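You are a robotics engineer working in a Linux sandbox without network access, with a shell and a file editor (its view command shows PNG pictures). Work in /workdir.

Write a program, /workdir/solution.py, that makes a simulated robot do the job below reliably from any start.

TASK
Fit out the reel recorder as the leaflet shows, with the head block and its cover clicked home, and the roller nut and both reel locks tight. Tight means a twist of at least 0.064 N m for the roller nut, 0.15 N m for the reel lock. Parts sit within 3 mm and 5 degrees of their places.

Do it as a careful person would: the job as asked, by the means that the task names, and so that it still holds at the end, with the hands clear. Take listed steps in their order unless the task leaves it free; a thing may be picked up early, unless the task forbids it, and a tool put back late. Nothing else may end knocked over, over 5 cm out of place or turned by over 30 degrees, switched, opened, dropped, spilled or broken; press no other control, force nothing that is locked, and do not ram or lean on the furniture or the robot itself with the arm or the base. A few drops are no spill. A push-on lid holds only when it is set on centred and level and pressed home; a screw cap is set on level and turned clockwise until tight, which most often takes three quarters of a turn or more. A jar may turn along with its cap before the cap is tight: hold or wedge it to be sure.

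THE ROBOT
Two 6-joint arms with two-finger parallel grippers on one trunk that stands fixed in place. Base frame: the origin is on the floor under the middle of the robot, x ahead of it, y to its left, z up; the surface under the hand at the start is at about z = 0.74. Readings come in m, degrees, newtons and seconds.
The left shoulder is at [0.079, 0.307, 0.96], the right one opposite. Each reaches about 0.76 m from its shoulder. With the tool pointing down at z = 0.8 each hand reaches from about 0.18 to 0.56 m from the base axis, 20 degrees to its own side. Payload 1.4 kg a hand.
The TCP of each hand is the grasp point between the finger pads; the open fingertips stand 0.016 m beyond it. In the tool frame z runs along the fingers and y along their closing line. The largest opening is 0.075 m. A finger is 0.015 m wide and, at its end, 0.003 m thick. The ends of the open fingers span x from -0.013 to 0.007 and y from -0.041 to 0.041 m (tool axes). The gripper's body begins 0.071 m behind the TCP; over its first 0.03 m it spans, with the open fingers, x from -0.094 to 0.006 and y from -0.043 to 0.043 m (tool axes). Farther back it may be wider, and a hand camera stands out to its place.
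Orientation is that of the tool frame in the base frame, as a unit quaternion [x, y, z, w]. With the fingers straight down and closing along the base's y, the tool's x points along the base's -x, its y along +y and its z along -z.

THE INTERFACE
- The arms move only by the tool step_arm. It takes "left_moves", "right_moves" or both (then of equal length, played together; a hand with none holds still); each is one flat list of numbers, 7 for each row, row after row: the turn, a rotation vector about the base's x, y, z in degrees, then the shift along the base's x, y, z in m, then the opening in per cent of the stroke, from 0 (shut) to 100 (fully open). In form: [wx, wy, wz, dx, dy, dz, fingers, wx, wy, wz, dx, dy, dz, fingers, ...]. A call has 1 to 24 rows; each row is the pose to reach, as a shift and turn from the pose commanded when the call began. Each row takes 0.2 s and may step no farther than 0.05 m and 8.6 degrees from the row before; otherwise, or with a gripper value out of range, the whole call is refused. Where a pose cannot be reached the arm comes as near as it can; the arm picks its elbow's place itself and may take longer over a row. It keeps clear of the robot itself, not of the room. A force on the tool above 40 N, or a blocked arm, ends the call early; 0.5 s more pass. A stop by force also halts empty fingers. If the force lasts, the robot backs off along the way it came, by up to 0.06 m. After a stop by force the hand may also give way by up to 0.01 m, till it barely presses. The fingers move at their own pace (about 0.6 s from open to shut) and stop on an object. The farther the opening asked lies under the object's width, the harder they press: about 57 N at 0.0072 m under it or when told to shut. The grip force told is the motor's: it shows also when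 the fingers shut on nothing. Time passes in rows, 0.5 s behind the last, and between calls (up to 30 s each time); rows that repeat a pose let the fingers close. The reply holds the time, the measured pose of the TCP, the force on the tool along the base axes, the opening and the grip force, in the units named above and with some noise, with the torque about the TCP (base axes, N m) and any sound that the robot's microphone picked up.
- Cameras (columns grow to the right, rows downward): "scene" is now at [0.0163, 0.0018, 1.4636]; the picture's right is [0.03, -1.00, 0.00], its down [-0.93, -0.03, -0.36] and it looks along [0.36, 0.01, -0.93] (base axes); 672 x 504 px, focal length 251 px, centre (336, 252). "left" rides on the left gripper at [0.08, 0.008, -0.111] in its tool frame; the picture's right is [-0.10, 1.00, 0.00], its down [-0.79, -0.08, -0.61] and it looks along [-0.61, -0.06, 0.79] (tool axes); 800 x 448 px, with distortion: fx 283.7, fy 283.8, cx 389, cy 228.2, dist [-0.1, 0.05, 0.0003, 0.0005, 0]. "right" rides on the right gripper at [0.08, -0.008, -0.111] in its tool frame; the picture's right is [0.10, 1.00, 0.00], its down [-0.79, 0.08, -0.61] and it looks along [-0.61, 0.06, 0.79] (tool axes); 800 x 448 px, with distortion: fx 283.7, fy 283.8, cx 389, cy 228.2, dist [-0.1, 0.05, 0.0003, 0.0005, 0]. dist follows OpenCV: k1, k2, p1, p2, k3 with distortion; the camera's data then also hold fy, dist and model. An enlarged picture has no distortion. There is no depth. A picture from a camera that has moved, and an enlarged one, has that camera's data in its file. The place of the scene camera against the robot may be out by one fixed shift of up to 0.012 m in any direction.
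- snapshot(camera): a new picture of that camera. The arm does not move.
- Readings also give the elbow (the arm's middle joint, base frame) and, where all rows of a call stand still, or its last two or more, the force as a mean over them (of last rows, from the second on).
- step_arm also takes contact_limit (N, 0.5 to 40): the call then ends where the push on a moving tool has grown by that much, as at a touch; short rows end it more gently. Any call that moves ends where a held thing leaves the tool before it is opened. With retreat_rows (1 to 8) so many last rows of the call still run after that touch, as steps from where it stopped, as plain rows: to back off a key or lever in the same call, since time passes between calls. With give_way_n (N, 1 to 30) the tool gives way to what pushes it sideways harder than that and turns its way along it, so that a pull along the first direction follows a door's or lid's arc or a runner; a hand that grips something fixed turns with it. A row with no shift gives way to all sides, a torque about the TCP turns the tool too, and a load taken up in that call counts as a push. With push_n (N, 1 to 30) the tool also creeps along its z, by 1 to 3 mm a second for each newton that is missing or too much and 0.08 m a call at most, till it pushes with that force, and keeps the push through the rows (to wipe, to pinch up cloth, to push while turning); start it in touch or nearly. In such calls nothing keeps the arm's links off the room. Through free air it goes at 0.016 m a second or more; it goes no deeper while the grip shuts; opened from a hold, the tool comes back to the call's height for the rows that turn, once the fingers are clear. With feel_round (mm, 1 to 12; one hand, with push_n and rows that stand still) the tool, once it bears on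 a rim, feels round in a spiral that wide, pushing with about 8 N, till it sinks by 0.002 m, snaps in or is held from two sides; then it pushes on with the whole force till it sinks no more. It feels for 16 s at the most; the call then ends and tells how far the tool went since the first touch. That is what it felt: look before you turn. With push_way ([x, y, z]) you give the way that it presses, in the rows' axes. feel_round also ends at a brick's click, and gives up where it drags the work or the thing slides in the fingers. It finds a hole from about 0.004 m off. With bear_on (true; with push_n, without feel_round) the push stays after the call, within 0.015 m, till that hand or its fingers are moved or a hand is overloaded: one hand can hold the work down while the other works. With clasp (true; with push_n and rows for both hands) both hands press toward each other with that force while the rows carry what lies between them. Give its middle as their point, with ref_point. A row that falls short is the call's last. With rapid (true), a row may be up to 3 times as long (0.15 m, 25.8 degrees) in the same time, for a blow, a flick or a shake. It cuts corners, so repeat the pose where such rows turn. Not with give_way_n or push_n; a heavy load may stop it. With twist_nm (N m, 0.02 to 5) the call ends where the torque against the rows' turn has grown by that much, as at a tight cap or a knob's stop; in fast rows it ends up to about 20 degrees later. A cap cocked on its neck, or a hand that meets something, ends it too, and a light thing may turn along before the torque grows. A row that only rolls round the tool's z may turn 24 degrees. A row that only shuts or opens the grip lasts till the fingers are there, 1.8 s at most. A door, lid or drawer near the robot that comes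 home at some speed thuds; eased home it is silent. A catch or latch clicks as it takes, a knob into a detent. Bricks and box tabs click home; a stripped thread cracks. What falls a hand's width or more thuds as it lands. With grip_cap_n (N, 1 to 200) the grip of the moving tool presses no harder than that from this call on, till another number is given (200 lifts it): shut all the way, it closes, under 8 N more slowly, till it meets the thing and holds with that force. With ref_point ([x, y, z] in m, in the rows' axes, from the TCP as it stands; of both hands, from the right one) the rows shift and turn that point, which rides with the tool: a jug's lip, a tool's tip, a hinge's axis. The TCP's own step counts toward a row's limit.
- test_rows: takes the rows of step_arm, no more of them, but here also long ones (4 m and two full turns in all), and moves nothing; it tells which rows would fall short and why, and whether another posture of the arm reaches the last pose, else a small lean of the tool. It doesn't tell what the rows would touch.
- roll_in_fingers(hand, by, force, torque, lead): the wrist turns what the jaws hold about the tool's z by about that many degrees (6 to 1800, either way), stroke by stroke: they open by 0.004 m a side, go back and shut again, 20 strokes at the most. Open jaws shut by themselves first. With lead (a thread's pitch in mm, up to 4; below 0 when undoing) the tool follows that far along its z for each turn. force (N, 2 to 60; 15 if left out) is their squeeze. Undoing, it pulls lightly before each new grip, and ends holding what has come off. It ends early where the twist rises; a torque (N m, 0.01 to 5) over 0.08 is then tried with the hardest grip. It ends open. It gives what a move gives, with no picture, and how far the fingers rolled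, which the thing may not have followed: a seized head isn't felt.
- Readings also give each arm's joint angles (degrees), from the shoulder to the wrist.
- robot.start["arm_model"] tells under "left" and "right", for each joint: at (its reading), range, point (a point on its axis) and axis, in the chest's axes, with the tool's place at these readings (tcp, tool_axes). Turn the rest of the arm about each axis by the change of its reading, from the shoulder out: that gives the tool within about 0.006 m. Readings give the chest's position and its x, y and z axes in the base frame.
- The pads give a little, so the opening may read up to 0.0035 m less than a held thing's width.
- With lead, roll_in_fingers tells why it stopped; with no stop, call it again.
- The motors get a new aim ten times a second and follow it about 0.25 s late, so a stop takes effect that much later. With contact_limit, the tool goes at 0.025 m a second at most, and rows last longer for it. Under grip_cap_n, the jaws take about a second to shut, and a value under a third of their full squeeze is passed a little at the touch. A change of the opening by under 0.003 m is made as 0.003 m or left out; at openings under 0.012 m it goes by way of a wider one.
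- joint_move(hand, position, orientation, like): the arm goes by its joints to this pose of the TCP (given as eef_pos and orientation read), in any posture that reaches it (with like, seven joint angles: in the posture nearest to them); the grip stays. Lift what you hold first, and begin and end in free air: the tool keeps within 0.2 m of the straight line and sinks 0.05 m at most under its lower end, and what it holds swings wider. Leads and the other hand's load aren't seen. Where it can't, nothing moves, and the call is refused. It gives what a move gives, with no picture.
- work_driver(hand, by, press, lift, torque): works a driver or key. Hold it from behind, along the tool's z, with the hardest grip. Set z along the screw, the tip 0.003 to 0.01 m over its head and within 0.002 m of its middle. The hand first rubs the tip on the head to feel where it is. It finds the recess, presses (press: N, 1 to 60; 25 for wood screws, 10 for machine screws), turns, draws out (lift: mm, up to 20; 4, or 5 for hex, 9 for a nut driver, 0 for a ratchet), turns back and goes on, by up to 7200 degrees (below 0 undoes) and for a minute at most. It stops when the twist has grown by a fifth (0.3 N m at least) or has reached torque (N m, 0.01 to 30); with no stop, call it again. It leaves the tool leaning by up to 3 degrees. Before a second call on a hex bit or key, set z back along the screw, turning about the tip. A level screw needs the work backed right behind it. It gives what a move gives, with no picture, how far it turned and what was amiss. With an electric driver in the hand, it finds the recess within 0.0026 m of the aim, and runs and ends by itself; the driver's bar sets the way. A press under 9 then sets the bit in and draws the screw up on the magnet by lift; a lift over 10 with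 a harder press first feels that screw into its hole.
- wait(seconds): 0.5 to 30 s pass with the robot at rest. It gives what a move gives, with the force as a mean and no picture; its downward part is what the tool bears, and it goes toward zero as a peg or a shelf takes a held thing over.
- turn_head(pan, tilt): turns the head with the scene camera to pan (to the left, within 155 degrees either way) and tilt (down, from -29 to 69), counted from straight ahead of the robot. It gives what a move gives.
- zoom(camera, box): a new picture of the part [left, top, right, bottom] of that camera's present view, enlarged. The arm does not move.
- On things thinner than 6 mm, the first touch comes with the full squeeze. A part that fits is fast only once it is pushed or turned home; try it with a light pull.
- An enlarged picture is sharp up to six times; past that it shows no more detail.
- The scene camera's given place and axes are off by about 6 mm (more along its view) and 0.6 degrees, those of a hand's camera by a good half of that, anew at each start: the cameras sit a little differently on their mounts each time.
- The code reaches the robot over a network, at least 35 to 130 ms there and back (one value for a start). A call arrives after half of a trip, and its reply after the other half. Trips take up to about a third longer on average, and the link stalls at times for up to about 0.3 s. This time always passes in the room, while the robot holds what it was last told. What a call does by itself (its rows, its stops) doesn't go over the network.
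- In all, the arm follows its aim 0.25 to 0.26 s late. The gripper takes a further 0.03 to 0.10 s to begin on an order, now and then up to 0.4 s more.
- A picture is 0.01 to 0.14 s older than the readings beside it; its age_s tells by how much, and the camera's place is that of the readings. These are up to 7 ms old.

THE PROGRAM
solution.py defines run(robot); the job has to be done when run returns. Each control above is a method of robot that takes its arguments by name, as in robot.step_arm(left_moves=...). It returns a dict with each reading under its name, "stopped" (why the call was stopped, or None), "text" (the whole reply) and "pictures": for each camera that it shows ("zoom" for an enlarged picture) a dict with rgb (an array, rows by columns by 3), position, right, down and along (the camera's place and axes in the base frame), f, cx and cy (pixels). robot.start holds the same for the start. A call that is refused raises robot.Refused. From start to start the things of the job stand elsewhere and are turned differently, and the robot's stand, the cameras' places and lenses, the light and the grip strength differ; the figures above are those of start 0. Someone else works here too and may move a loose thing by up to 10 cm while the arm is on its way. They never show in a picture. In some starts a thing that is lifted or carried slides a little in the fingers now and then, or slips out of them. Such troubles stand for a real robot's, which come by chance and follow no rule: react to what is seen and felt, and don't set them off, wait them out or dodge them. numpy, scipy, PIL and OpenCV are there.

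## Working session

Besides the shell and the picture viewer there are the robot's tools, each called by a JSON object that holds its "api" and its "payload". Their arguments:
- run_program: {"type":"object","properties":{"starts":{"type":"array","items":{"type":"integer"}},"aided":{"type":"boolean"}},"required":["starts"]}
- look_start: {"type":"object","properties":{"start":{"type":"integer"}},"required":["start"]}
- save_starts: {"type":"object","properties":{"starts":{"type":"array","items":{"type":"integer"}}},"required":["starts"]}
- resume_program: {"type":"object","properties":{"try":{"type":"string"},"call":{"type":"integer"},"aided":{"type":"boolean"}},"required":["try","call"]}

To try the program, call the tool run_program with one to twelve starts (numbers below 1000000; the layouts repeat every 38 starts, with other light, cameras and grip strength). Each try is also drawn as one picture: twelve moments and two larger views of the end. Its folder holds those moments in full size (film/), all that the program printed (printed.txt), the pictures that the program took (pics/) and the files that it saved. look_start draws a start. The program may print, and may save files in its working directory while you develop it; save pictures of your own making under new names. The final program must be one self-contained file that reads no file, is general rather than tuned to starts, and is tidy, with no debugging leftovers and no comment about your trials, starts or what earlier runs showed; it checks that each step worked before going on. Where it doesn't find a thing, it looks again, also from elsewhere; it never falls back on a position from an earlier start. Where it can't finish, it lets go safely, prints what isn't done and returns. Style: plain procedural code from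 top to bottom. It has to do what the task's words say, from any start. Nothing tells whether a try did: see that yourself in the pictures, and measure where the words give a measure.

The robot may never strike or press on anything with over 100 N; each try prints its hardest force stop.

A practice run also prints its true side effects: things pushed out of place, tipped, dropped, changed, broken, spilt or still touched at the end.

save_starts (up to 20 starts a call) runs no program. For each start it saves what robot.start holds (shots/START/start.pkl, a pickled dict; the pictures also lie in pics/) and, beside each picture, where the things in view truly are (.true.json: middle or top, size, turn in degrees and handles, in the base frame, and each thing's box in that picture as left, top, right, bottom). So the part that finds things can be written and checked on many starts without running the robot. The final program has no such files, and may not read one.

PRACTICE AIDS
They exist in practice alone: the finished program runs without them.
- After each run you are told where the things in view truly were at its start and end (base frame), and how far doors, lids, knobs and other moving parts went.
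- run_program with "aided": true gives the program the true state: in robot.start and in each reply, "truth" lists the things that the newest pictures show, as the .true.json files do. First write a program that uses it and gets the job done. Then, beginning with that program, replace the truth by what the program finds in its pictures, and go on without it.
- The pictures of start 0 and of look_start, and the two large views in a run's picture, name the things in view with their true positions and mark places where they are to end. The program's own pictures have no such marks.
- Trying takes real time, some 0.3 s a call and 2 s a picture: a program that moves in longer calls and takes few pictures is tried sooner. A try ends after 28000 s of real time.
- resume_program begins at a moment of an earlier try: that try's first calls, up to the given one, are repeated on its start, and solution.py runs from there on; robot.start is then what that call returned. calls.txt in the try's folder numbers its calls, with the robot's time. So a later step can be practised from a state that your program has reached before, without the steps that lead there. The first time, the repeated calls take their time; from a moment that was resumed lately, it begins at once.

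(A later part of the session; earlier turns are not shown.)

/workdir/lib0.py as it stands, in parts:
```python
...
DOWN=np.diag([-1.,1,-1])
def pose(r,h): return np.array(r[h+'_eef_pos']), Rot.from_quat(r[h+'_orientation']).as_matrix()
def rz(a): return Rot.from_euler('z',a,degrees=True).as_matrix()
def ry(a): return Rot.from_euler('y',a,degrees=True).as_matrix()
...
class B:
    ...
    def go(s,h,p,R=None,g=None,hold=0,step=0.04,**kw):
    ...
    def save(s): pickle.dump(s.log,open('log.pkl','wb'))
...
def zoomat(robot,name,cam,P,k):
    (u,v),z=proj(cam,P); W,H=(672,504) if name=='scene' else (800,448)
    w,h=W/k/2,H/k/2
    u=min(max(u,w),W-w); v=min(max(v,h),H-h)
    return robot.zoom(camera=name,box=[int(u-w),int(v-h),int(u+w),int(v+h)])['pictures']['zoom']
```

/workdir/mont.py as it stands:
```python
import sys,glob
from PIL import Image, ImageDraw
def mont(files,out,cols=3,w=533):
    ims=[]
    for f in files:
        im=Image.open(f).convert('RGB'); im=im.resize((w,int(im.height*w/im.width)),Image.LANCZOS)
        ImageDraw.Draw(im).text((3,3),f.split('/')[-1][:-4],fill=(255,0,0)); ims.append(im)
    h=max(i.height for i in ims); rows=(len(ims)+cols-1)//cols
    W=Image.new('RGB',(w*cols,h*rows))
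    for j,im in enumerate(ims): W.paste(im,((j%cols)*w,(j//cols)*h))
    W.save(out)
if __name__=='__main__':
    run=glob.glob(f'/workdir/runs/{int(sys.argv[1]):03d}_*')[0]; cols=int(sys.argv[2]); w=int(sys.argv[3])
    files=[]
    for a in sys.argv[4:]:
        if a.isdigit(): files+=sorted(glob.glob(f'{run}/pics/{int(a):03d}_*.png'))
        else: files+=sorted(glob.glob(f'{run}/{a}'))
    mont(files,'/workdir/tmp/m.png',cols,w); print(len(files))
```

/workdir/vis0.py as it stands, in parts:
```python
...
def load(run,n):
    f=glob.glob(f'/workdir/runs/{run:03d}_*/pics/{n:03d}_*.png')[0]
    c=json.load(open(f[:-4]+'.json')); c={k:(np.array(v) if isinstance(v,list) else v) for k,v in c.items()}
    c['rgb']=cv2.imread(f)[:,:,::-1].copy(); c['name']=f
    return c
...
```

```bash
cd /workdir; cat > kin0.py <<'EOF'
import numpy as np
from scipy.spatial.transform import Rotation as Rot
class Kin:
    def __init__(s,start,h):
        m=start['arm_model'][h]; idx=[0,1,3,4,5,6]
        A=np.array(start['chest axes']).T; o=np.array(start['chest position']); A=np.eye(3); o=np.array([0,0,0.96])
        s.q0=np.radians(np.array(m['at'])[idx]); s.pt=np.array(m['point'])[idx]@A.T+o; s.ax=np.array(m['axis'])[idx]@A.T
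        s.ax/=np.linalg.norm(s.ax,axis=1)[:,None]
        s.lim=np.radians(np.array(m['range'])[idx])
        s.M0=np.eye(4); s.M0[:3,:3]=Rot.from_matrix(A@np.array(m['tool_axes']).T).as_matrix(); s.M0[:3,3]=A@m['tcp']+o
    def fk(s,q,jac=False):
        M=np.eye(4); ax=[];pt=[]
        for a,p,d in zip(s.ax,s.pt,q-s.q0):
            ax.append(M[:3,:3]@a); pt.append(M[:3,:3]@p+M[:3,3])
            E=np.eye(4); E[:3,:3]=Rot.from_rotvec(a*d).as_matrix(); E[:3,3]=p-E[:3,:3]@p; M=M@E
        M=M@s.M0
        if not jac: return M
        ax=np.array(ax); pt=np.array(pt)
        return M,np.r_[np.cross(ax,M[:3,3]-pt).T,ax.T]
    def ik(s,G,q):
        q=np.array(q,float)
        for _ in range(50):
            M,J=s.fk(q,True); e=np.r_[G[:3,3]-M[:3,3],Rot.from_matrix(G[:3,:3]@M[:3,:3].T).as_rotvec()]
            if np.abs(e).max()<1e-6: break
            q+=np.clip(np.linalg.solve(J.T@J+1e-7*np.eye(6),J.T@e),-.3,.3)
        return q
def rq(r,h): return np.radians(np.array(r[h+'_joint angles'])[[0,1,3,4,5,6]])
EOF
cat > tmp/j.py <<'EOF'
import sys; sys.path.insert(0,'/workdir')
from kin0 import *; from vis0 import *; import pickle
np.set_printoptions(precision=2,suppress=True,linewidth=200)
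st=pickle.load(open('shots/0/start.pkl','rb')); K=Kin(st,'left')
L=pickle.load(open('runs/005_start0/log.pkl','rb'))
for tag,r,cmd in L:
    if tag!='go': continue
    q=rq(r,'left'); qc=K.ik(T(cmd['left'][1],cmd['left'][0]),q); M=K.fk(q)
    print(r['clock'],(cmd['left'][0]-[.36,.09,.87])*1000,(np.array(r['left_eef_pos'])-[.36,.09,.87])*1000,'q',np.degrees(q),'qc-q',np.degrees(qc-q),'fk',np.round((M[:3,3]-r['left_eef_pos'])*1000,1))
EOF
python3 tmp/j.py
```

```text
2.4 [ 0.  0. 50.] [-1.3  5.1 52.4] q [34.5 30.3 79.1 70.1 89.9 -0.8] qc-q [ 0.5   1.49 -1.65  0.66  0.1   0.8 ] fk [ 0.1 -0.   0.1]
3.3 [0. 0. 0.] [-3.5  4.   9.2] q [34.8 32.9 85.3 62.5 89.9 -0.5] qc-q [ 0.2   1.05  0.31 -2.06  0.1   0.5 ] fk [-0.2  0.2 -0.2]
4.1 [0. 0. 0.] [1.2 0.4 7.7] q [34.8 32.9 85.3 61.  89.9 -0.5] qc-q [ 0.2   1.05  0.31 -0.56  0.1   0.5 ] fk [0.3 0.2 0.2]
4.9 [0. 0. 0.] [1.2 0.5 7.7] q [34.8 32.9 85.3 61.  89.9 -0.5] qc-q [ 0.2   1.05  0.31 -0.56  0.1   0.5 ] fk [0.3 0.1 0.2]
5.7 [0. 0. 0.] [1.1 0.5 7.6] q [34.8 32.9 85.3 61.  89.9 -0.5] qc-q [ 0.2   1.05  0.31 -0.56  0.1   0.5 ] fk [0.4 0.1 0.3]
6.4 [0. 0. 0.] [1.1 0.5 7.5] q [34.8 32.9 85.4 61.  89.9 -0.5] qc-q [ 0.2   1.05  0.21 -0.56  0.1   0.5 ] fk [-0.   0.4  0. ]
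7.5 [2. 0. 0.] [1.4 1.  7.5] q [34.8 32.9 85.4 61.  89.9 -0.5] qc-q [ 0.04  1.42 -0.37 -0.34  0.1   0.34] fk [-0.3 -0.1  0. ]
8.4 [4. 0. 0.] [0.9 1.8 5.1] q [34.7 33.3 85.4 61.  89.9 -0.5] qc-q [-0.02  1.38 -0.96 -0.11  0.1   0.18] fk [ 0.1 -0.  -0. ]
9.4 [6. 0. 0.] [1.4 1.9 3.2] q [34.6 33.8 85.1 61.1 89.9 -0.6] qc-q [-0.07  1.25 -1.25  0.01  0.1   0.13] fk [0.3 0.2 0. ]
10.4 [8. 0. 0.] [5.  0.1 3.8] q [34.5 34.2 84.2 61.1 89.9 -0.6] qc-q [-0.13  1.21 -0.95  0.24  0.1  -0.03] fk [0.5 0.2 0.1]
11.3 [10.  0.  0.] [ 7.2 -0.8  3.4] q [34.5 34.6 83.7 61.1 89.9 -0.6] qc-q [-0.28  1.18 -1.06  0.48  0.1  -0.18] fk [ 0.  -0.1 -0.2]
12.4 [8. 0. 0.] [ 7.3 -1.   3.5] q [34.5 34.6 83.7 61.1 89.9 -0.6] qc-q [-0.13  0.81 -0.45  0.24  0.1  -0.03] fk [-0.1  0.1 -0.3]
13.3 [6. 0. 0.] [ 7.  -1.5  3.5] q [34.6 34.6 83.7 61.1 89.9 -0.5] qc-q [-0.07  0.45  0.15  0.01  0.1   0.03] fk [-0.2  0.  -0.3]
14.3 [4. 0. 0.] [ 6.9 -1.9  3.6] q [34.6 34.6 83.7 61.  89.9 -0.5] qc-q [ 0.08  0.08  0.74 -0.11  0.1   0.18] fk [ 0.3  0.2 -0.4]
15.3 [2. 0. 0.] [ 4.7 -1.3  2.2] q [34.7 34.6 84.1 61.  89.9 -0.5] qc-q [ 0.14 -0.28  0.93 -0.34  0.1   0.34] fk [ 0.4  0.3 -0.4]
16.2 [0. 0. 0.] [ 1.5  0.1 -0.2] q [34.8 34.5 84.8 61.  89.9 -0.5] qc-q [ 0.2  -0.55  0.81 -0.56  0.1   0.5 ] fk [0.2 0.4 0.1]
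17.2 [-2.  0.  0.] [-0.3  1.1 -1.6] q [34.9 34.5 85.2 61.  89.9 -0.3] qc-q [ 0.26 -0.9   0.98 -0.77  0.1   0.46] fk [-0.2 -0.   0.2]
18.2 [-4.  0.  0.] [-2.9  2.6 -4.6] q [34.9 34.5 86.  60.6 89.9 -0.3] qc-q [ 0.42 -1.26  0.75 -0.59  0.1   0.62] fk [ 0.2 -0.   0.1]
19.1 [-6.  0.  0.] [-6.2  3.5 -6.7] q [35.1 34.4 86.8 60.4 89.9 -0.1] qc-q [ 0.39 -1.52  0.52 -0.6   0.1   0.59] fk [-0.  -0.1 -0. ]
20.2 [-4.  0.  0.] [-6.1  3.4 -6.7] q [35.1 34.4 86.8 60.3 89.9 -0.1] qc-q [ 0.22 -1.16 -0.05 -0.29  0.1   0.42] fk [ 0.2 -0.3 -0.1]
21.2 [-2.  0.  0.] [-6.2  3.7 -6.6] q [35.  34.4 86.8 60.4 89.9 -0.1] qc-q [ 0.16 -0.8  -0.62 -0.17  0.1   0.26] fk [ 0.3  0.2 -0.1]
22.1 [0. 0. 0.] [-5.4  3.7 -6.5] q [35.  34.4 86.7 60.4 89.9 -0.2] qc-q [ 0.   -0.45 -1.09  0.04  0.1   0.2 ] fk [ 0.  -0.1  0.1]
23.1 [0. 2. 0.] [-5.   3.8 -6.4] q [34.9 34.4 86.7 60.4 89.9 -0.2] qc-q [-0.13 -0.7  -0.69 -0.11  0.1  -0.03] fk [-0.   0.3 -0. ]
24.1 [0. 4. 0.] [-4.6  4.9 -6.3] q [34.7 34.4 86.7 60.4 89.9 -0.2] qc-q [-0.16 -0.95 -0.29 -0.26  0.1  -0.26] fk [ 0.3  0.3 -0.1]
25.0 [0. 6. 0.] [-3.5  5.5 -6.3] q [34.6 34.4 86.7 60.3 89.9 -0.2] qc-q [-0.29 -1.19  0.1  -0.31  0.1  -0.49] fk [-0.1 -0.1 -0.2]
26.0 [0. 8. 0.] [-3.   6.4 -6.2] q [34.4 34.3 86.7 60.3 89.9 -0.2] qc-q [-0.32 -1.34  0.49 -0.45  0.1  -0.72] fk [ 0.2 -0.   0.3]
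27.0 [ 0. 10.  0.] [-2.1  8.1 -6.2] q [34.1 34.3 86.7 60.3 89.9 -0.4] qc-q [-0.26 -1.58  0.88 -0.6   0.1  -0.76] fk [ 0.5 -0.   0.3]
28.0 [0. 8. 0.] [-2.2  8.1 -6.2] q [34.1 34.3 86.7 60.3 89.9 -0.4] qc-q [-0.02 -1.34  0.49 -0.45  0.1  -0.52] fk [ 0.6 -0.   0.3]
29.0 [0. 6. 0.] [-2.7  7.4 -6.3] q [34.3 34.3 86.7 60.3 89.9 -0.4] qc-q [ 0.01 -1.09  0.1  -0.31  0.1  -0.29] fk [ 0.4 -0.4  0.4]
29.9 [0. 4. 0.] [-3.3  6.4 -6.1] q [34.4 34.3 86.7 60.4 89.9 -0.4] qc-q [ 0.14 -0.85 -0.29 -0.26  0.1  -0.06] fk [0.3 0.3 0.3]
30.9 [0. 2. 0.] [-3.5  6.1 -6. ] q [34.5 34.3 86.7 60.4 89.9 -0.3] qc-q [ 0.27 -0.6  -0.69 -0.11  0.1   0.07] fk [0.1 0.1 0.2]
31.9 [0. 0. 0.] [-3.7  5.5 -6. ] q [34.6 34.3 86.7 60.4 89.9 -0.3] qc-q [ 0.4  -0.35 -1.09  0.04  0.1   0.3 ] fk [-0.1  0.2  0.2]
32.9 [ 0. -2.  0.] [-2.7  3.5 -4.8] q [34.8 34.4 86.3 60.4 89.9 -0.3] qc-q [ 0.43 -0.19 -1.1   0.2   0.1   0.53] fk [-0.1 -0.  -0.3]
33.8 [ 0. -4.  0.] [-3.2  1.3 -4. ] q [35.1 34.4 86.1 60.4 89.9 -0.1] qc-q [ 0.36  0.06 -1.31  0.35  0.1   0.56] fk [ 0.1 -0.1 -0.4]
34.8 [ 0. -6.  0.] [-1.8 -1.8 -2.2] q [35.3 34.4 85.5 60.5 89.9  0.1] qc-q [ 0.38  0.32 -1.13  0.41  0.1   0.58] fk [ 0.2  0.2 -0.1]
35.8 [ 0. -4.  0.] [-1.6 -1.8 -2.1] q [35.3 34.4 85.5 60.4 89.9  0.1] qc-q [ 0.16  0.06 -0.71  0.35  0.1   0.36] fk [ 0.3 -0.1 -0.3]
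36.8 [ 0. -2.  0.] [-1.  -1.3 -2.3] q [35.2 34.3 85.5 60.4 89.9  0.1] qc-q [ 0.03 -0.09 -0.3   0.2   0.1   0.13] fk [ 0.2 -0.2  0.6]
37.8 [0. 0. 0.] [-0.6 -0.8 -2.2] q [35.1 34.3 85.5 60.4 89.9  0. ] qc-q [-0.1  -0.35  0.11  0.04  0.1   0.  ] fk [ 0.2 -0.1  0.5]
38.7 [0. 0. 2.] [-0.6 -0.4 -1.9] q [35.1 34.3 85.5 60.4 89.9  0. ] qc-q [-0.1  -0.47 -0.17  0.44  0.1   0.  ] fk [ 0.2 -0.5  0.2]
39.7 [0. 0. 4.] [-1.1 -0.5 -1.7] q [35.1 34.3 85.5 60.5 89.9  0. ] qc-q [-0.1  -0.59 -0.45  0.74  0.1   0.  ] fk [ 0.4 -0.1  0. ]
40.7 [0. 0. 6.] [-1.5  0.1 -1.3] q [35.  34.3 85.5 60.8 89.9  0. ] qc-q [ 0.   -0.71 -0.73  0.84  0.1   0.  ] fk [ 0.1  0.5 -0.1]
41.6 [0. 0. 8.] [-2.9  1.1 -0.9] q [35.1 34.3 85.5 61.2 89.9  0. ] qc-q [-0.1  -0.82 -1.01  0.84  0.1   0.  ] fk [-0.2 -0.  -0.2]
42.6 [ 0.  0. 10.] [-2.6  1.6  0.9] q [35.  34.3 85.1 61.7 89.9  0. ] qc-q [ 0.   -0.93 -0.91  0.74  0.1   0.  ] fk [-0.1 -0.1 -0.2]
43.6 [0. 0. 8.] [-2.7  1.1  0.9] q [35.1 34.3 85.1 61.7 89.9  0. ] qc-q [-0.1  -0.82 -0.61  0.34  0.1   0.  ] fk [-0.3 -0.1 -0.2]
44.6 [0. 0. 6.] [-2.3  1.2  0.8] q [35.  34.3 85.1 61.6 89.9  0. ] qc-q [ 0.   -0.71 -0.33  0.04  0.1   0.  ] fk [-0.   0.1 -0.2]
45.6 [0. 0. 4.] [-2.3  0.6  0.7] q [35.  34.3 85.1 61.5 89.9  0. ] qc-q [ 0.   -0.59 -0.05 -0.26  0.1   0.  ] fk [ 0.3  0.5 -0.2]
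46.5 [0. 0. 2.] [-1.5  0.7  0.3] q [35.  34.3 85.1 61.3 89.9  0. ] qc-q [ 0.   -0.47  0.23 -0.46  0.1   0.  ] fk [ 0.2 -0.1  0. ]
47.5 [0. 0. 0.] [-0.9 -0.1  0.3] q [35.  34.3 85.1 61.1 89.9  0. ] qc-q [ 0.   -0.35  0.51 -0.66  0.1   0.  ] fk [ 0.3  0.2 -0.1]
48.5 [ 0.  0. -2.] [-1.2 -0.4 -1.1] q [35.1 34.3 85.4 60.7 89.9  0. ] qc-q [-0.1  -0.22  0.48 -0.65  0.1   0.  ] fk [ 0.3 -0.1 -0.1]
49.5 [ 0.  0. -4.] [ 0.1 -1.1 -1.7] q [35.1 34.3 85.5 60.3 89.9  0. ] qc-q [-0.1  -0.09  0.64 -0.65  0.1   0.  ] fk [-0.1 -0.  -0.1]
50.4 [ 0.  0. -6.] [ 0.3 -1.3 -2.6] q [35.1 34.3 85.7 59.9 89.9  0. ] qc-q [-0.1   0.04  0.71 -0.64  0.1   0.  ] fk [ 0.2 -0.2 -0.2]
51.5 [ 0.  0. -4.] [ 0.1 -0.9 -3. ] q [35.1 34.3 85.8 59.9 89.9  0. ] qc-q [-0.1  -0.09  0.34 -0.25  0.1   0.  ] fk [-0.1 -0.2 -0.2]
52.4 [ 0.  0. -2.] [ 0.  -0.8 -3.1] q [35.  34.3 85.8 60.  89.9  0. ] qc-q [ 0.   -0.22  0.08  0.05  0.1   0.  ] fk [0.1 0.4 0. ]
53.4 [0. 0. 0.] [-0.2 -0.6 -2.9] q [35.  34.3 85.8 60.  89.9  0. ] qc-q [ 0.   -0.35 -0.19  0.44  0.1   0.  ] fk [ 0.3  0.2 -0.2]
```

```bash
cd /workdir; cat > solution.py <<'EOF'
import sys, os, time
sys.path.insert(0,'/workdir')
from lib0 import *
def run(robot):
    b=B(robot); t0=time.time()
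    def jm(h,p,R):
        try:
            r=robot.joint_move(hand=h,position=[float(x) for x in p],orientation=[float(x) for x in Rot.from_matrix(R).as_quat()])
        except robot.Refused as e:
            print('refused',e); return False
        b.r=r; b.cmd[h]=(np.array(p,float),R); pm,Rm=pose(r,h)
        print('jm',h,r['clock'],np.round((pm-p)*1000,1),np.round(Rot.from_matrix(Rm@R.T).as_rotvec(degrees=True),1),r['stopped'],r['text'].split('\n')[0][:80]); return True
    def snap(h):
        b.rec('wait',robot.wait(seconds=0.6))
        r=robot.snapshot(camera=h); b.rec('snap',r); return r['pictures'][h]
    rec=[t for t in robot.start['truth'] if t['name']=='reel recorder'][0]; c=np.array(rec['centre'][:2])
    rs=np.random.RandomState(1)
    if abs(rec['yaw']+8)<0.5:
        jm('right',[0.36,-0.03,0.95],DOWN)
        jm('left',[0.36,0.11,0.93],rz(-90)@ry(-45)@DOWN)
        cam=snap('left'); zoomat(robot,'left',cam,[0.36,0.01,0.965],3); zoomat(robot,'left',cam,[0.36,0.01,0.945],6)
        b.go('right',[0.36,-0.03,0.95],rz(90)@DOWN,hold=3)
        cam=snap('left'); zoomat(robot,'left',cam,[0.36,-0.03,0.965],3)
        b.go('right',[0.36,-0.03,0.95],g=0,hold=5)
        cam=snap('left'); zoomat(robot,'left',cam,[0.36,-0.03,0.965],4)
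        b.go('right',[0.3,-0.3,0.98],DOWN,hold=0)
        snap('right'); robot.zoom(camera='right',box=[290,140,490,252])
        b.go('right',[0.3,-0.3,0.98],g=100,hold=5)
        robot.zoom(camera='right',box=[290,140,490,252])
    for h,sg in (('left',1),('right',-1)):
        base=np.array([0.06,0.3*sg])
        for i in range(16):
            d=(c-base)/np.linalg.norm(c-base); az=np.degrees(np.arctan2(d[1],d[0]))
            roll=[0,-40,-80,40,80][i%5]+rs.uniform(-10,10); tilt=[0,0,20,10,35,0,15][i%7]
            if abs(roll)>60: tilt=min(tilt,10)
            p=np.r_[c-d*rs.uniform(0.03,0.09)+rs.uniform(-.03,.03,2),rs.uniform(0.875,0.91)]
            if jm(h,p,rz(az+roll)@ry(-tilt)@DOWN): snap(h)
        jm(h,[0.3,0.4*sg,0.98],DOWN)
    b.save(); pickle.dump({k:v for k,v in robot.start.items() if k!='pictures'},open('start.pkl','wb')); print('real',time.time()-t0)
EOF
```

```text
(no output)
```

{"api": "run_program", "payload": {"starts": [0,9,3], "aided": true}}

```text
start 0: the program ran to its end; ended at 92 s after 112 calls; force stops 0; side effects: none; picture: runs/006_start0/film.png
truly, at the start (base frame, m): reel recorder middle [0.416, 0.049, 0.79], turned -8.0 degrees; guide roller middle [0.553, 0.243, 0.748], turned -3.0 degrees; guide roller middle [0.387, -0.423, 0.748], turned -52.0 degrees; rubber pinch roller middle [0.453, 0.251, 0.746], turned 64.0 degrees; red tape reel middle [0.393, -0.19, 0.746], turned -130.0 degrees; empty blue reel middle [0.629, 0.41, 0.746], turned -160.0 degrees; head block middle [0.484, 0.422, 0.749], turned 107.0 degrees; head cover middle [0.451, -0.344, 0.756], turned -54.0 degrees; roller nut middle [0.473, -0.45, 0.747], turned 74.0 degrees; reel lock middle [0.315, 0.295, 0.749], turned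 107.0 degrees; reel lock middle [0.534, -0.177, 0.749], turned -104.0 degrees
truly, at the end (base frame, m): reel recorder middle [0.416, 0.049, 0.79], turned -8.0 degrees; guide roller middle [0.553, 0.243, 0.748], turned -3.0 degrees; guide roller middle [0.387, -0.423, 0.748], turned -52.0 degrees; rubber pinch roller middle [0.453, 0.251, 0.746], turned 64.0 degrees; red tape reel middle [0.393, -0.19, 0.746], turned -130.0 degrees; empty blue reel middle [0.629, 0.41, 0.746], turned -160.0 degrees; head block middle [0.484, 0.422, 0.749], turned 107.0 degrees; head cover middle [0.451, -0.344, 0.756], turned -54.0 degrees; roller nut middle [0.473, -0.45, 0.747], turned 74.0 degrees; reel lock middle [0.315, 0.295, 0.749], turned 107.0 degrees; reel lock middle [0.534, -0.177, 0.749], turned -104.0 degrees
 [46.1, 39.4, 0.0, 60.1, 81.6, 89.7, -43.0] None []
right t 15.1 cmd [ 0.3  -0.3   0.98] err mm [ 4.4  1.7 -2.9] deg [-0.1 -0.5  1.6] F [4.7, 0.0, 2.4] [0.7, 3.1, 0.0, 102.0, 74.4, 90.1, -1.0] None []
right t 18.6 cmd [ 0.3  -0.3   0.98] err mm [ 4.   1.3 -2.9] deg [-0.1 -0.5  0.7] F [4.8, 0.0, 1.8] [0.4, 3.0, 0.0, 102.1, 74.5, 90.1, -0.2] None []
jm left 19.8 [-1.9 -7.3 -0.3] [-4.3  0.8 -6. ] None clock: 19.8
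jm left 22.1 [-1.7 -2.2  3.2] [-1.6 -1.2  5.7] None clock: 22.1
jm left 24.4 [-6.5  8.  -1.1] [3.4 1.6 4.1] None clock: 24.4
jm left 27.2 [-4.6  0.2  3.8] [-0.6  0.2 -6. ] None clock: 27.2
jm left 29.4 [ 2.8 -5.5  1. ] [-0.7  0.2 -5.5] None clock: 29.4
jm left 31.9 [ 3.7 -3.2  1.1] [-0.4 -2.   6. ] None clock: 31.9
jm left 34.3 [-6.7  5.6 -3.9] [2.7 2.5 5.9] None clock: 34.3
jm left 36.4 [-3.9 -8.4  2.7] [-3.6  0.   4.3] None clock: 36.4
jm left 39.1 [-4.6  3.7 -4.2] [ 0.4  1.8 -5.8] None clock: 39.1
jm left 41.4 [-6.1  0.1 -2.9] [-0.1  2.8 -4.9] None clock: 41.4
jm left 43.9 [-6.4  6.1 -1.7] [1.  1.1 6.4] None clock: 43.9
jm left 46.2 [-4.6 10.9 -6.2] [4.3 3.7 5.7] None clock: 46.2
jm left 48.5 [ -1.5 -11.2  -1.5] [-4.8 -0.   3.5] None clock: 48.5
jm left 51.2 [-5.2  2.2 -4. ] [ 1.7  2.3 -6.2] None clock: 51.2
jm left 53.5 [ 1.1  3.8 -0. ] [ 0.6 -2.4 -5.9] None clock: 53.5
jm left 56.0 [-2.1 -0.   1. ] [-0.1 -0.8  6.2] None clock: 56.0
jm left 58.6 [ 8.3  1.8 -1.6] [ 0.6 -1.   0.9] None clock: 58.6
jm right 60.0 [-7.7  3.5 -0.8] [ 0.2  0.2 -0.3] None clock: 60.0
refused it found no way there; nothing moved
jm right 62.6 [-8.  -2.5 -4.5] [-1.2  2.9  6.1] None clock: 62.6
jm right 65.4 [-4.5 -0.9 -6.1] [-1.7  1.2 -5.3] None clock: 65.4
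jm right 67.6 [ 5.9 -1.8  4.4] [ 0.8 -1.9 -5.8] None clock: 67.6
refused it found no way there; nothing moved
jm right 70.5 [-8.2 -7.7  5.2] [-0.9  1.8  5.6] None clock: 70.5
jm right 72.6 [ 9.2 -2.  -6.6] [-1.  -2.3  4.2] None clock: 72.6
jm right 75.2 [-1.3  1.7  5.9] [ 1.  -1.1 -6. ] None clock: 75.2
jm right 77.5 [-4.4 -9.2 -4.7] [-3.6  1.3 -5.8] None clock: 77.5
jm right 80.0 [-1.8 -0.3 -4.4] [-1.1  1.3  6.5] None clock: 80.0
jm right 82.3 [-10.9  -3.1 -10.5] [-3.5  4.6  5.9] None clock: 82.3
jm right 84.6 [15.7 -6.6 -2.8] [-1.2 -5.1  3.1] None clock: 84.6
jm right 87.2 [-7.  -8.1  4.8] [-0.7  1.3 -6.2] None clock: 87.2
jm right 89.4 [-1.1  6.4 -8.4] [ 1.3  1.1 -5.2] None clock: 89.4
refused it found no way there; nothing moved
jm right 92.2 [ 7.8 -4.3 -0.3] [-0.6 -0.7  2.9] None clock: 92.2
real 67.96631193161011

start 9: the program ran to its end; ended at 82 s after 94 calls; force stops 0; side effects: none; picture: runs/006_start9/film.png
truly, at the start (base frame, m): reel recorder middle [0.401, 0.053, 0.79], turned -85.0 degrees; guide roller middle [0.28, 0.368, 0.748], turned -151.0 degrees; guide roller middle [0.628, -0.288, 0.748], turned -172.0 degrees; rubber pinch roller middle [0.442, 0.519, 0.746], turned -115.0 degrees; red tape reel middle [0.358, -0.353, 0.746], turned 74.0 degrees; empty blue reel middle [0.449, 0.31, 0.746], turned -88.0 degrees; head block middle [0.587, 0.371, 0.749], turned 142.0 degrees; head cover middle [0.416, -0.206, 0.756], turned 39.0 degrees; roller nut middle [0.219, -0.053, 0.747], turned 101.0 degrees; reel lock middle [0.602, 0.481, 0.749], turned 165.0 degrees; reel lock middle [0.502, -0.26, 0.749], turned -103.0 degrees
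truly, at the end (base frame, m): reel recorder middle [0.401, 0.053, 0.79], turned -85.0 degrees; guide roller middle [0.28, 0.368, 0.748], turned -151.0 degrees; guide roller middle [0.628, -0.288, 0.748], turned -172.0 degrees; rubber pinch roller middle [0.442, 0.519, 0.746], turned -115.0 degrees; red tape reel middle [0.358, -0.353, 0.746], turned 74.0 degrees; empty blue reel middle [0.449, 0.31, 0.746], turned -88.0 degrees; head block middle [0.587, 0.371, 0.749], turned 142.0 degrees; head cover middle [0.416, -0.206, 0.756], turned 39.0 degrees; roller nut middle [0.219, -0.053, 0.747], turned 101.0 degrees; reel lock middle [0.602, 0.481, 0.749], turned 165.0 degrees; reel lock middle [0.502, -0.26, 0.749], turned -103.0 degrees
jm left 1.5 [-5.5  5.6  2.1] [ 0.5  1.  -1.4] None clock: 1.5
jm left 4.0 [-1.2 -1.1  3.3] [-1.4 -1.   5.7] None clock: 4.0
jm left 6.5 [-5.2  7.6 -1.1] [3.  1.4 3.9] None clock: 6.5
jm left 9.5 [-7.4  1.3  2.6] [-0.3  0.8 -5.9] None clock: 9.5
jm left 11.9 [ 2.2 -5.9  0.5] [-0.7  0.3 -5.3] None clock: 11.9
jm left 14.6 [ 2.5 -1.4  1.1] [-0.1 -2.1  5.9] None clock: 14.6
jm left 17.1 [-5.5  5.  -3.4] [2.6 2.3 5.5] None clock: 17.1
jm left 19.5 [-4.  -7.2  1.1] [-3.4  0.1  4. ] None clock: 19.5
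jm left 22.4 [-3.4  2.4 -3.2] [ 0.4  1.5 -5.6] None clock: 22.4
jm left 24.8 [-5.3 -0.4 -2.8] [-0.3  2.8 -4.6] None clock: 24.8
jm left 27.5 [-5.8  5.9 -0.7] [1.1 0.9 6.2] None clock: 27.5
jm left 30.0 [-4.3  9.6 -5. ] [4.1 3.3 5.5] None clock: 30.0
jm left 32.5 [ -2.6 -10.3  -1.8] [-4.8  0.2  3.4] None clock: 32.5
jm left 35.4 [-4.2  0.7 -3. ] [ 1.3  2.  -5.8] None clock: 35.4
jm left 37.9 [-0.1  3.7 -0.3] [ 0.6 -2.4 -5.5] None clock: 37.9
jm left 40.6 [-2.7 -0.1  1. ] [ 0.1 -0.8  6. ] None clock: 40.6
jm left 43.5 [ 8.4  2.2 -2.3] [ 0.9 -0.8  0.8] None clock: 43.5
jm right 44.7 [-11.    0.9  -1.6] [-0.5  0.9 -1.4] None clock: 44.7
jm right 47.2 [5.5 2.4 4. ] [ 1.8 -1.9  4.4] None clock: 47.2
jm right 50.0 [-7.7 -6.3 -6.2] [-2.   3.4  3.3] None clock: 50.0
jm right 53.0 [-4.6 -1.4 -6. ] [-1.9  1.4 -5.4] None clock: 53.0
jm right 55.4 [ 5.2 -1.3  4.7] [ 1.  -1.9 -5.5] None clock: 55.4
refused it found no way there; nothing moved
jm right 58.5 [-8.  -8.2  5. ] [-1.1  1.6  5.4] None clock: 58.5
jm right 60.9 [ 9.3 -1.5 -5.2] [-0.9 -2.6  3.9] None clock: 60.9
jm right 63.6 [-2.5  1.9  5.3] [ 0.9 -1.2 -5.6] None clock: 63.6
jm right 66.2 [-4.2 -9.3 -5.1] [-3.5  1.4 -5.6] None clock: 66.2
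jm right 68.8 [-2.8 -1.5 -5. ] [-1.2  1.6  6.1] None clock: 68.8
jm right 71.4 [-11.3  -3.9 -10.5] [-3.7  4.5  5.9] None clock: 71.4
jm right 73.8 [15.6 -5.9 -2.2] [-0.9 -5.5  3.1] None clock: 73.8
jm right 76.7 [-6.9 -7.7  4.5] [-0.9  1.3 -5.9] None clock: 76.7
jm right 79.2 [-1.9  6.5 -8.4] [ 1.4  1.  -5. ] None clock: 79.2
refused it found no way there; nothing moved
jm right 82.3 [ 7.8 -4.4 -1. ] [-0.7 -0.7  2.7] None clock: 82.3
real 57.258056640625

start 3: the program ran to its end; ended at 86 s after 98 calls; force stops 0; side effects: none; picture: runs/006_start3/film.png
truly, at the start (base frame, m): reel recorder middle [0.383, -0.022, 0.79], turned -176.0 degrees; guide roller middle [0.633, 0.395, 0.748], turned 122.0 degrees; guide roller middle [0.412, -0.391, 0.748], turned -28.0 degrees; rubber pinch roller middle [0.473, 0.449, 0.746], turned 102.0 degrees; red tape reel middle [0.329, -0.258, 0.746], turned -98.0 degrees; empty blue reel middle [0.28, 0.259, 0.746], turned 11.0 degrees; head block middle [0.433, 0.372, 0.749], turned 158.0 degrees; head cover middle [0.468, -0.536, 0.756], turned 60.0 degrees; roller nut middle [0.593, -0.452, 0.747], turned 34.0 degrees; reel lock middle [0.336, 0.151, 0.749], turned 93.0 degrees; reel lock middle [0.659, -0.305, 0.749], turned 80.0 degrees
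truly, at the end (base frame, m): reel recorder middle [0.383, -0.022, 0.79], turned -176.0 degrees; guide roller middle [0.633, 0.395, 0.748], turned 122.0 degrees; guide roller middle [0.412, -0.391, 0.748], turned -28.0 degrees; rubber pinch roller middle [0.473, 0.449, 0.746], turned 102.0 degrees; red tape reel middle [0.329, -0.258, 0.746], turned -98.0 degrees; empty blue reel middle [0.28, 0.259, 0.746], turned 11.0 degrees; head block middle [0.433, 0.372, 0.749], turned 158.0 degrees; head cover middle [0.468, -0.536, 0.756], turned 60.0 degrees; roller nut middle [0.593, -0.452, 0.747], turned 34.0 degrees; reel lock middle [0.336, 0.151, 0.749], turned 93.0 degrees; reel lock middle [0.659, -0.305, 0.749], turned 80.0 degrees
jm left 1.6 [-5.5  4.8  2.5] [ 0.4  0.9 -1.4] None clock: 1.6
jm left 4.0 [-1.  -0.4  4.5] [-1.7 -0.7  6. ] None clock: 4.0
jm left 6.6 [-4.9  7.8 -2. ] [3.3 1.2 3.4] None clock: 6.6
jm left 9.5 [-5.2  0.4  4.1] [-0.6  0.1 -6.4] None clock: 9.5
jm left 12.2 [-0.  -5.3  0.4] [-0.4  0.6 -5.7] None clock: 12.2
jm left 14.8 [ 2.6 -2.9  1.5] [-0.6 -2.1  6.2] None clock: 14.8
jm left 17.4 [-6.4  7.3 -3.2] [3.  2.  5.9] None clock: 17.4
jm left 19.7 [-4.3 -7.6  2.3] [-3.7  0.5  4.3] None clock: 19.7
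jm left 22.6 [-4.2  3.6 -4.9] [ 0.6  1.5 -6. ] None clock: 22.6
jm left 25.0 [-5.1  0.6 -3.8] [ 0.2  2.9 -4.9] None clock: 25.0
jm left 27.7 [-4.1  7.2 -0.4] [1.  0.6 6.8] None clock: 27.7
jm left 30.2 [-3.6 12.4 -6.5] [5.1 3.2 5.8] None clock: 30.2
jm left 32.7 [-3.3 -9.  -1.2] [-4.6  0.6  3.7] None clock: 32.7
jm left 35.6 [-4.3  2.3 -4.9] [ 2.   1.9 -6.3] None clock: 35.6
jm left 38.1 [ 0.6  3.6 -0. ] [ 0.  -2.6 -5.8] None clock: 38.1
jm left 40.8 [-2.2  0.7  2.5] [-0.1 -0.7  6.6] None clock: 40.8
jm left 43.7 [ 6.8  1.9 -1. ] [ 1.1 -0.5  0.6] None clock: 43.7
jm right 44.9 [-13.8  -3.4  -1.2] [-1.1  1.9 -2.1] None clock: 44.9
jm right 47.2 [1.9 0.  3.8] [ 1.3 -1.4  5.4] None clock: 47.2
jm right 49.8 [-8.2 -4.  -0.8] [-0.7  3.4  5.7] None clock: 49.8
jm right 52.7 [-4.  -0.5 -3.3] [-1.5  1.1 -5.7] None clock: 52.7
jm right 55.1 [ 3.6 -1.6  2.7] [ 0.4 -1.5 -5.6] None clock: 55.1
jm right 57.8 [6.5 0.4 2.5] [ 2.3 -0.8  5.8] None clock: 57.8
jm right 60.3 [-10.3  -6.8  -5.4] [-2.4  4.   4.7] None clock: 60.3
jm right 62.6 [ 8.8 -2.7 -8.5] [-1.4 -2.   4.4] None clock: 62.6
jm right 65.4 [-5.1 -1.2 -9.3] [-0.8  0.4 -6. ] None clock: 65.4
jm right 67.9 [-3.9 -7.3 -4.1] [-3.2  1.4 -5.9] None clock: 67.9
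jm right 70.6 [-1.2  0.1 -2.6] [-0.7  1.1  6.5] None clock: 70.6
jm right 73.1 [-10.   -2.6  -7.3] [-3.   4.9  6. ] None clock: 73.1
jm right 75.5 [14.2 -7.6 -3.2] [-2.  -5.5  3.1] None clock: 75.5
jm right 78.3 [-7.9 -7.3  2.6] [-1.   1.6 -6.3] None clock: 78.3
jm right 80.7 [ 0.2  7.8 -5.4] [ 1.9  0.5 -5.5] None clock: 80.7
jm right 83.3 [4.4 3.2 2.6] [ 2.  -1.4  5.6] None clock: 83.3
jm right 86.2 [ 5.1 -1.7 -0.7] [-0.6  0.  -1. ] None clock: 86.2
real 59.06851005554199
```

```bash
cd /workdir; ls runs; ls runs/006*/pics/*.png | xargs -n1 basename | head -14 | tr '\n' ' '
```

```text
001_start0
003_start0
004_start0
005_start0
006_start0
006_start3
006_start9
000_left.png 000_right.png 000_scene.png 004_left.png 005_zoom.png 006_zoom.png 010_left.png 011_zoom.png 014_left.png 015_zoom.png 019_right.png 020_zoom.png 022_zoom.png 026_left.png xargs: basename: terminated by signal 13
```

```bash
cd /workdir; sed -i "s#run=glob.glob(f'/workdir/runs/{int(sys.argv\[1\]):03d}_\*')\[0\]#a=sys.argv[1].split('_'); run=sorted(glob.glob(f'/workdir/runs/{int(a[0]):03d}_start'+(a[1] if len(a)>1 else '*')))[0]#" mont.py; python3 mont.py 6_0 2 800 5 6 11 15 20 22
```

```text
6
```

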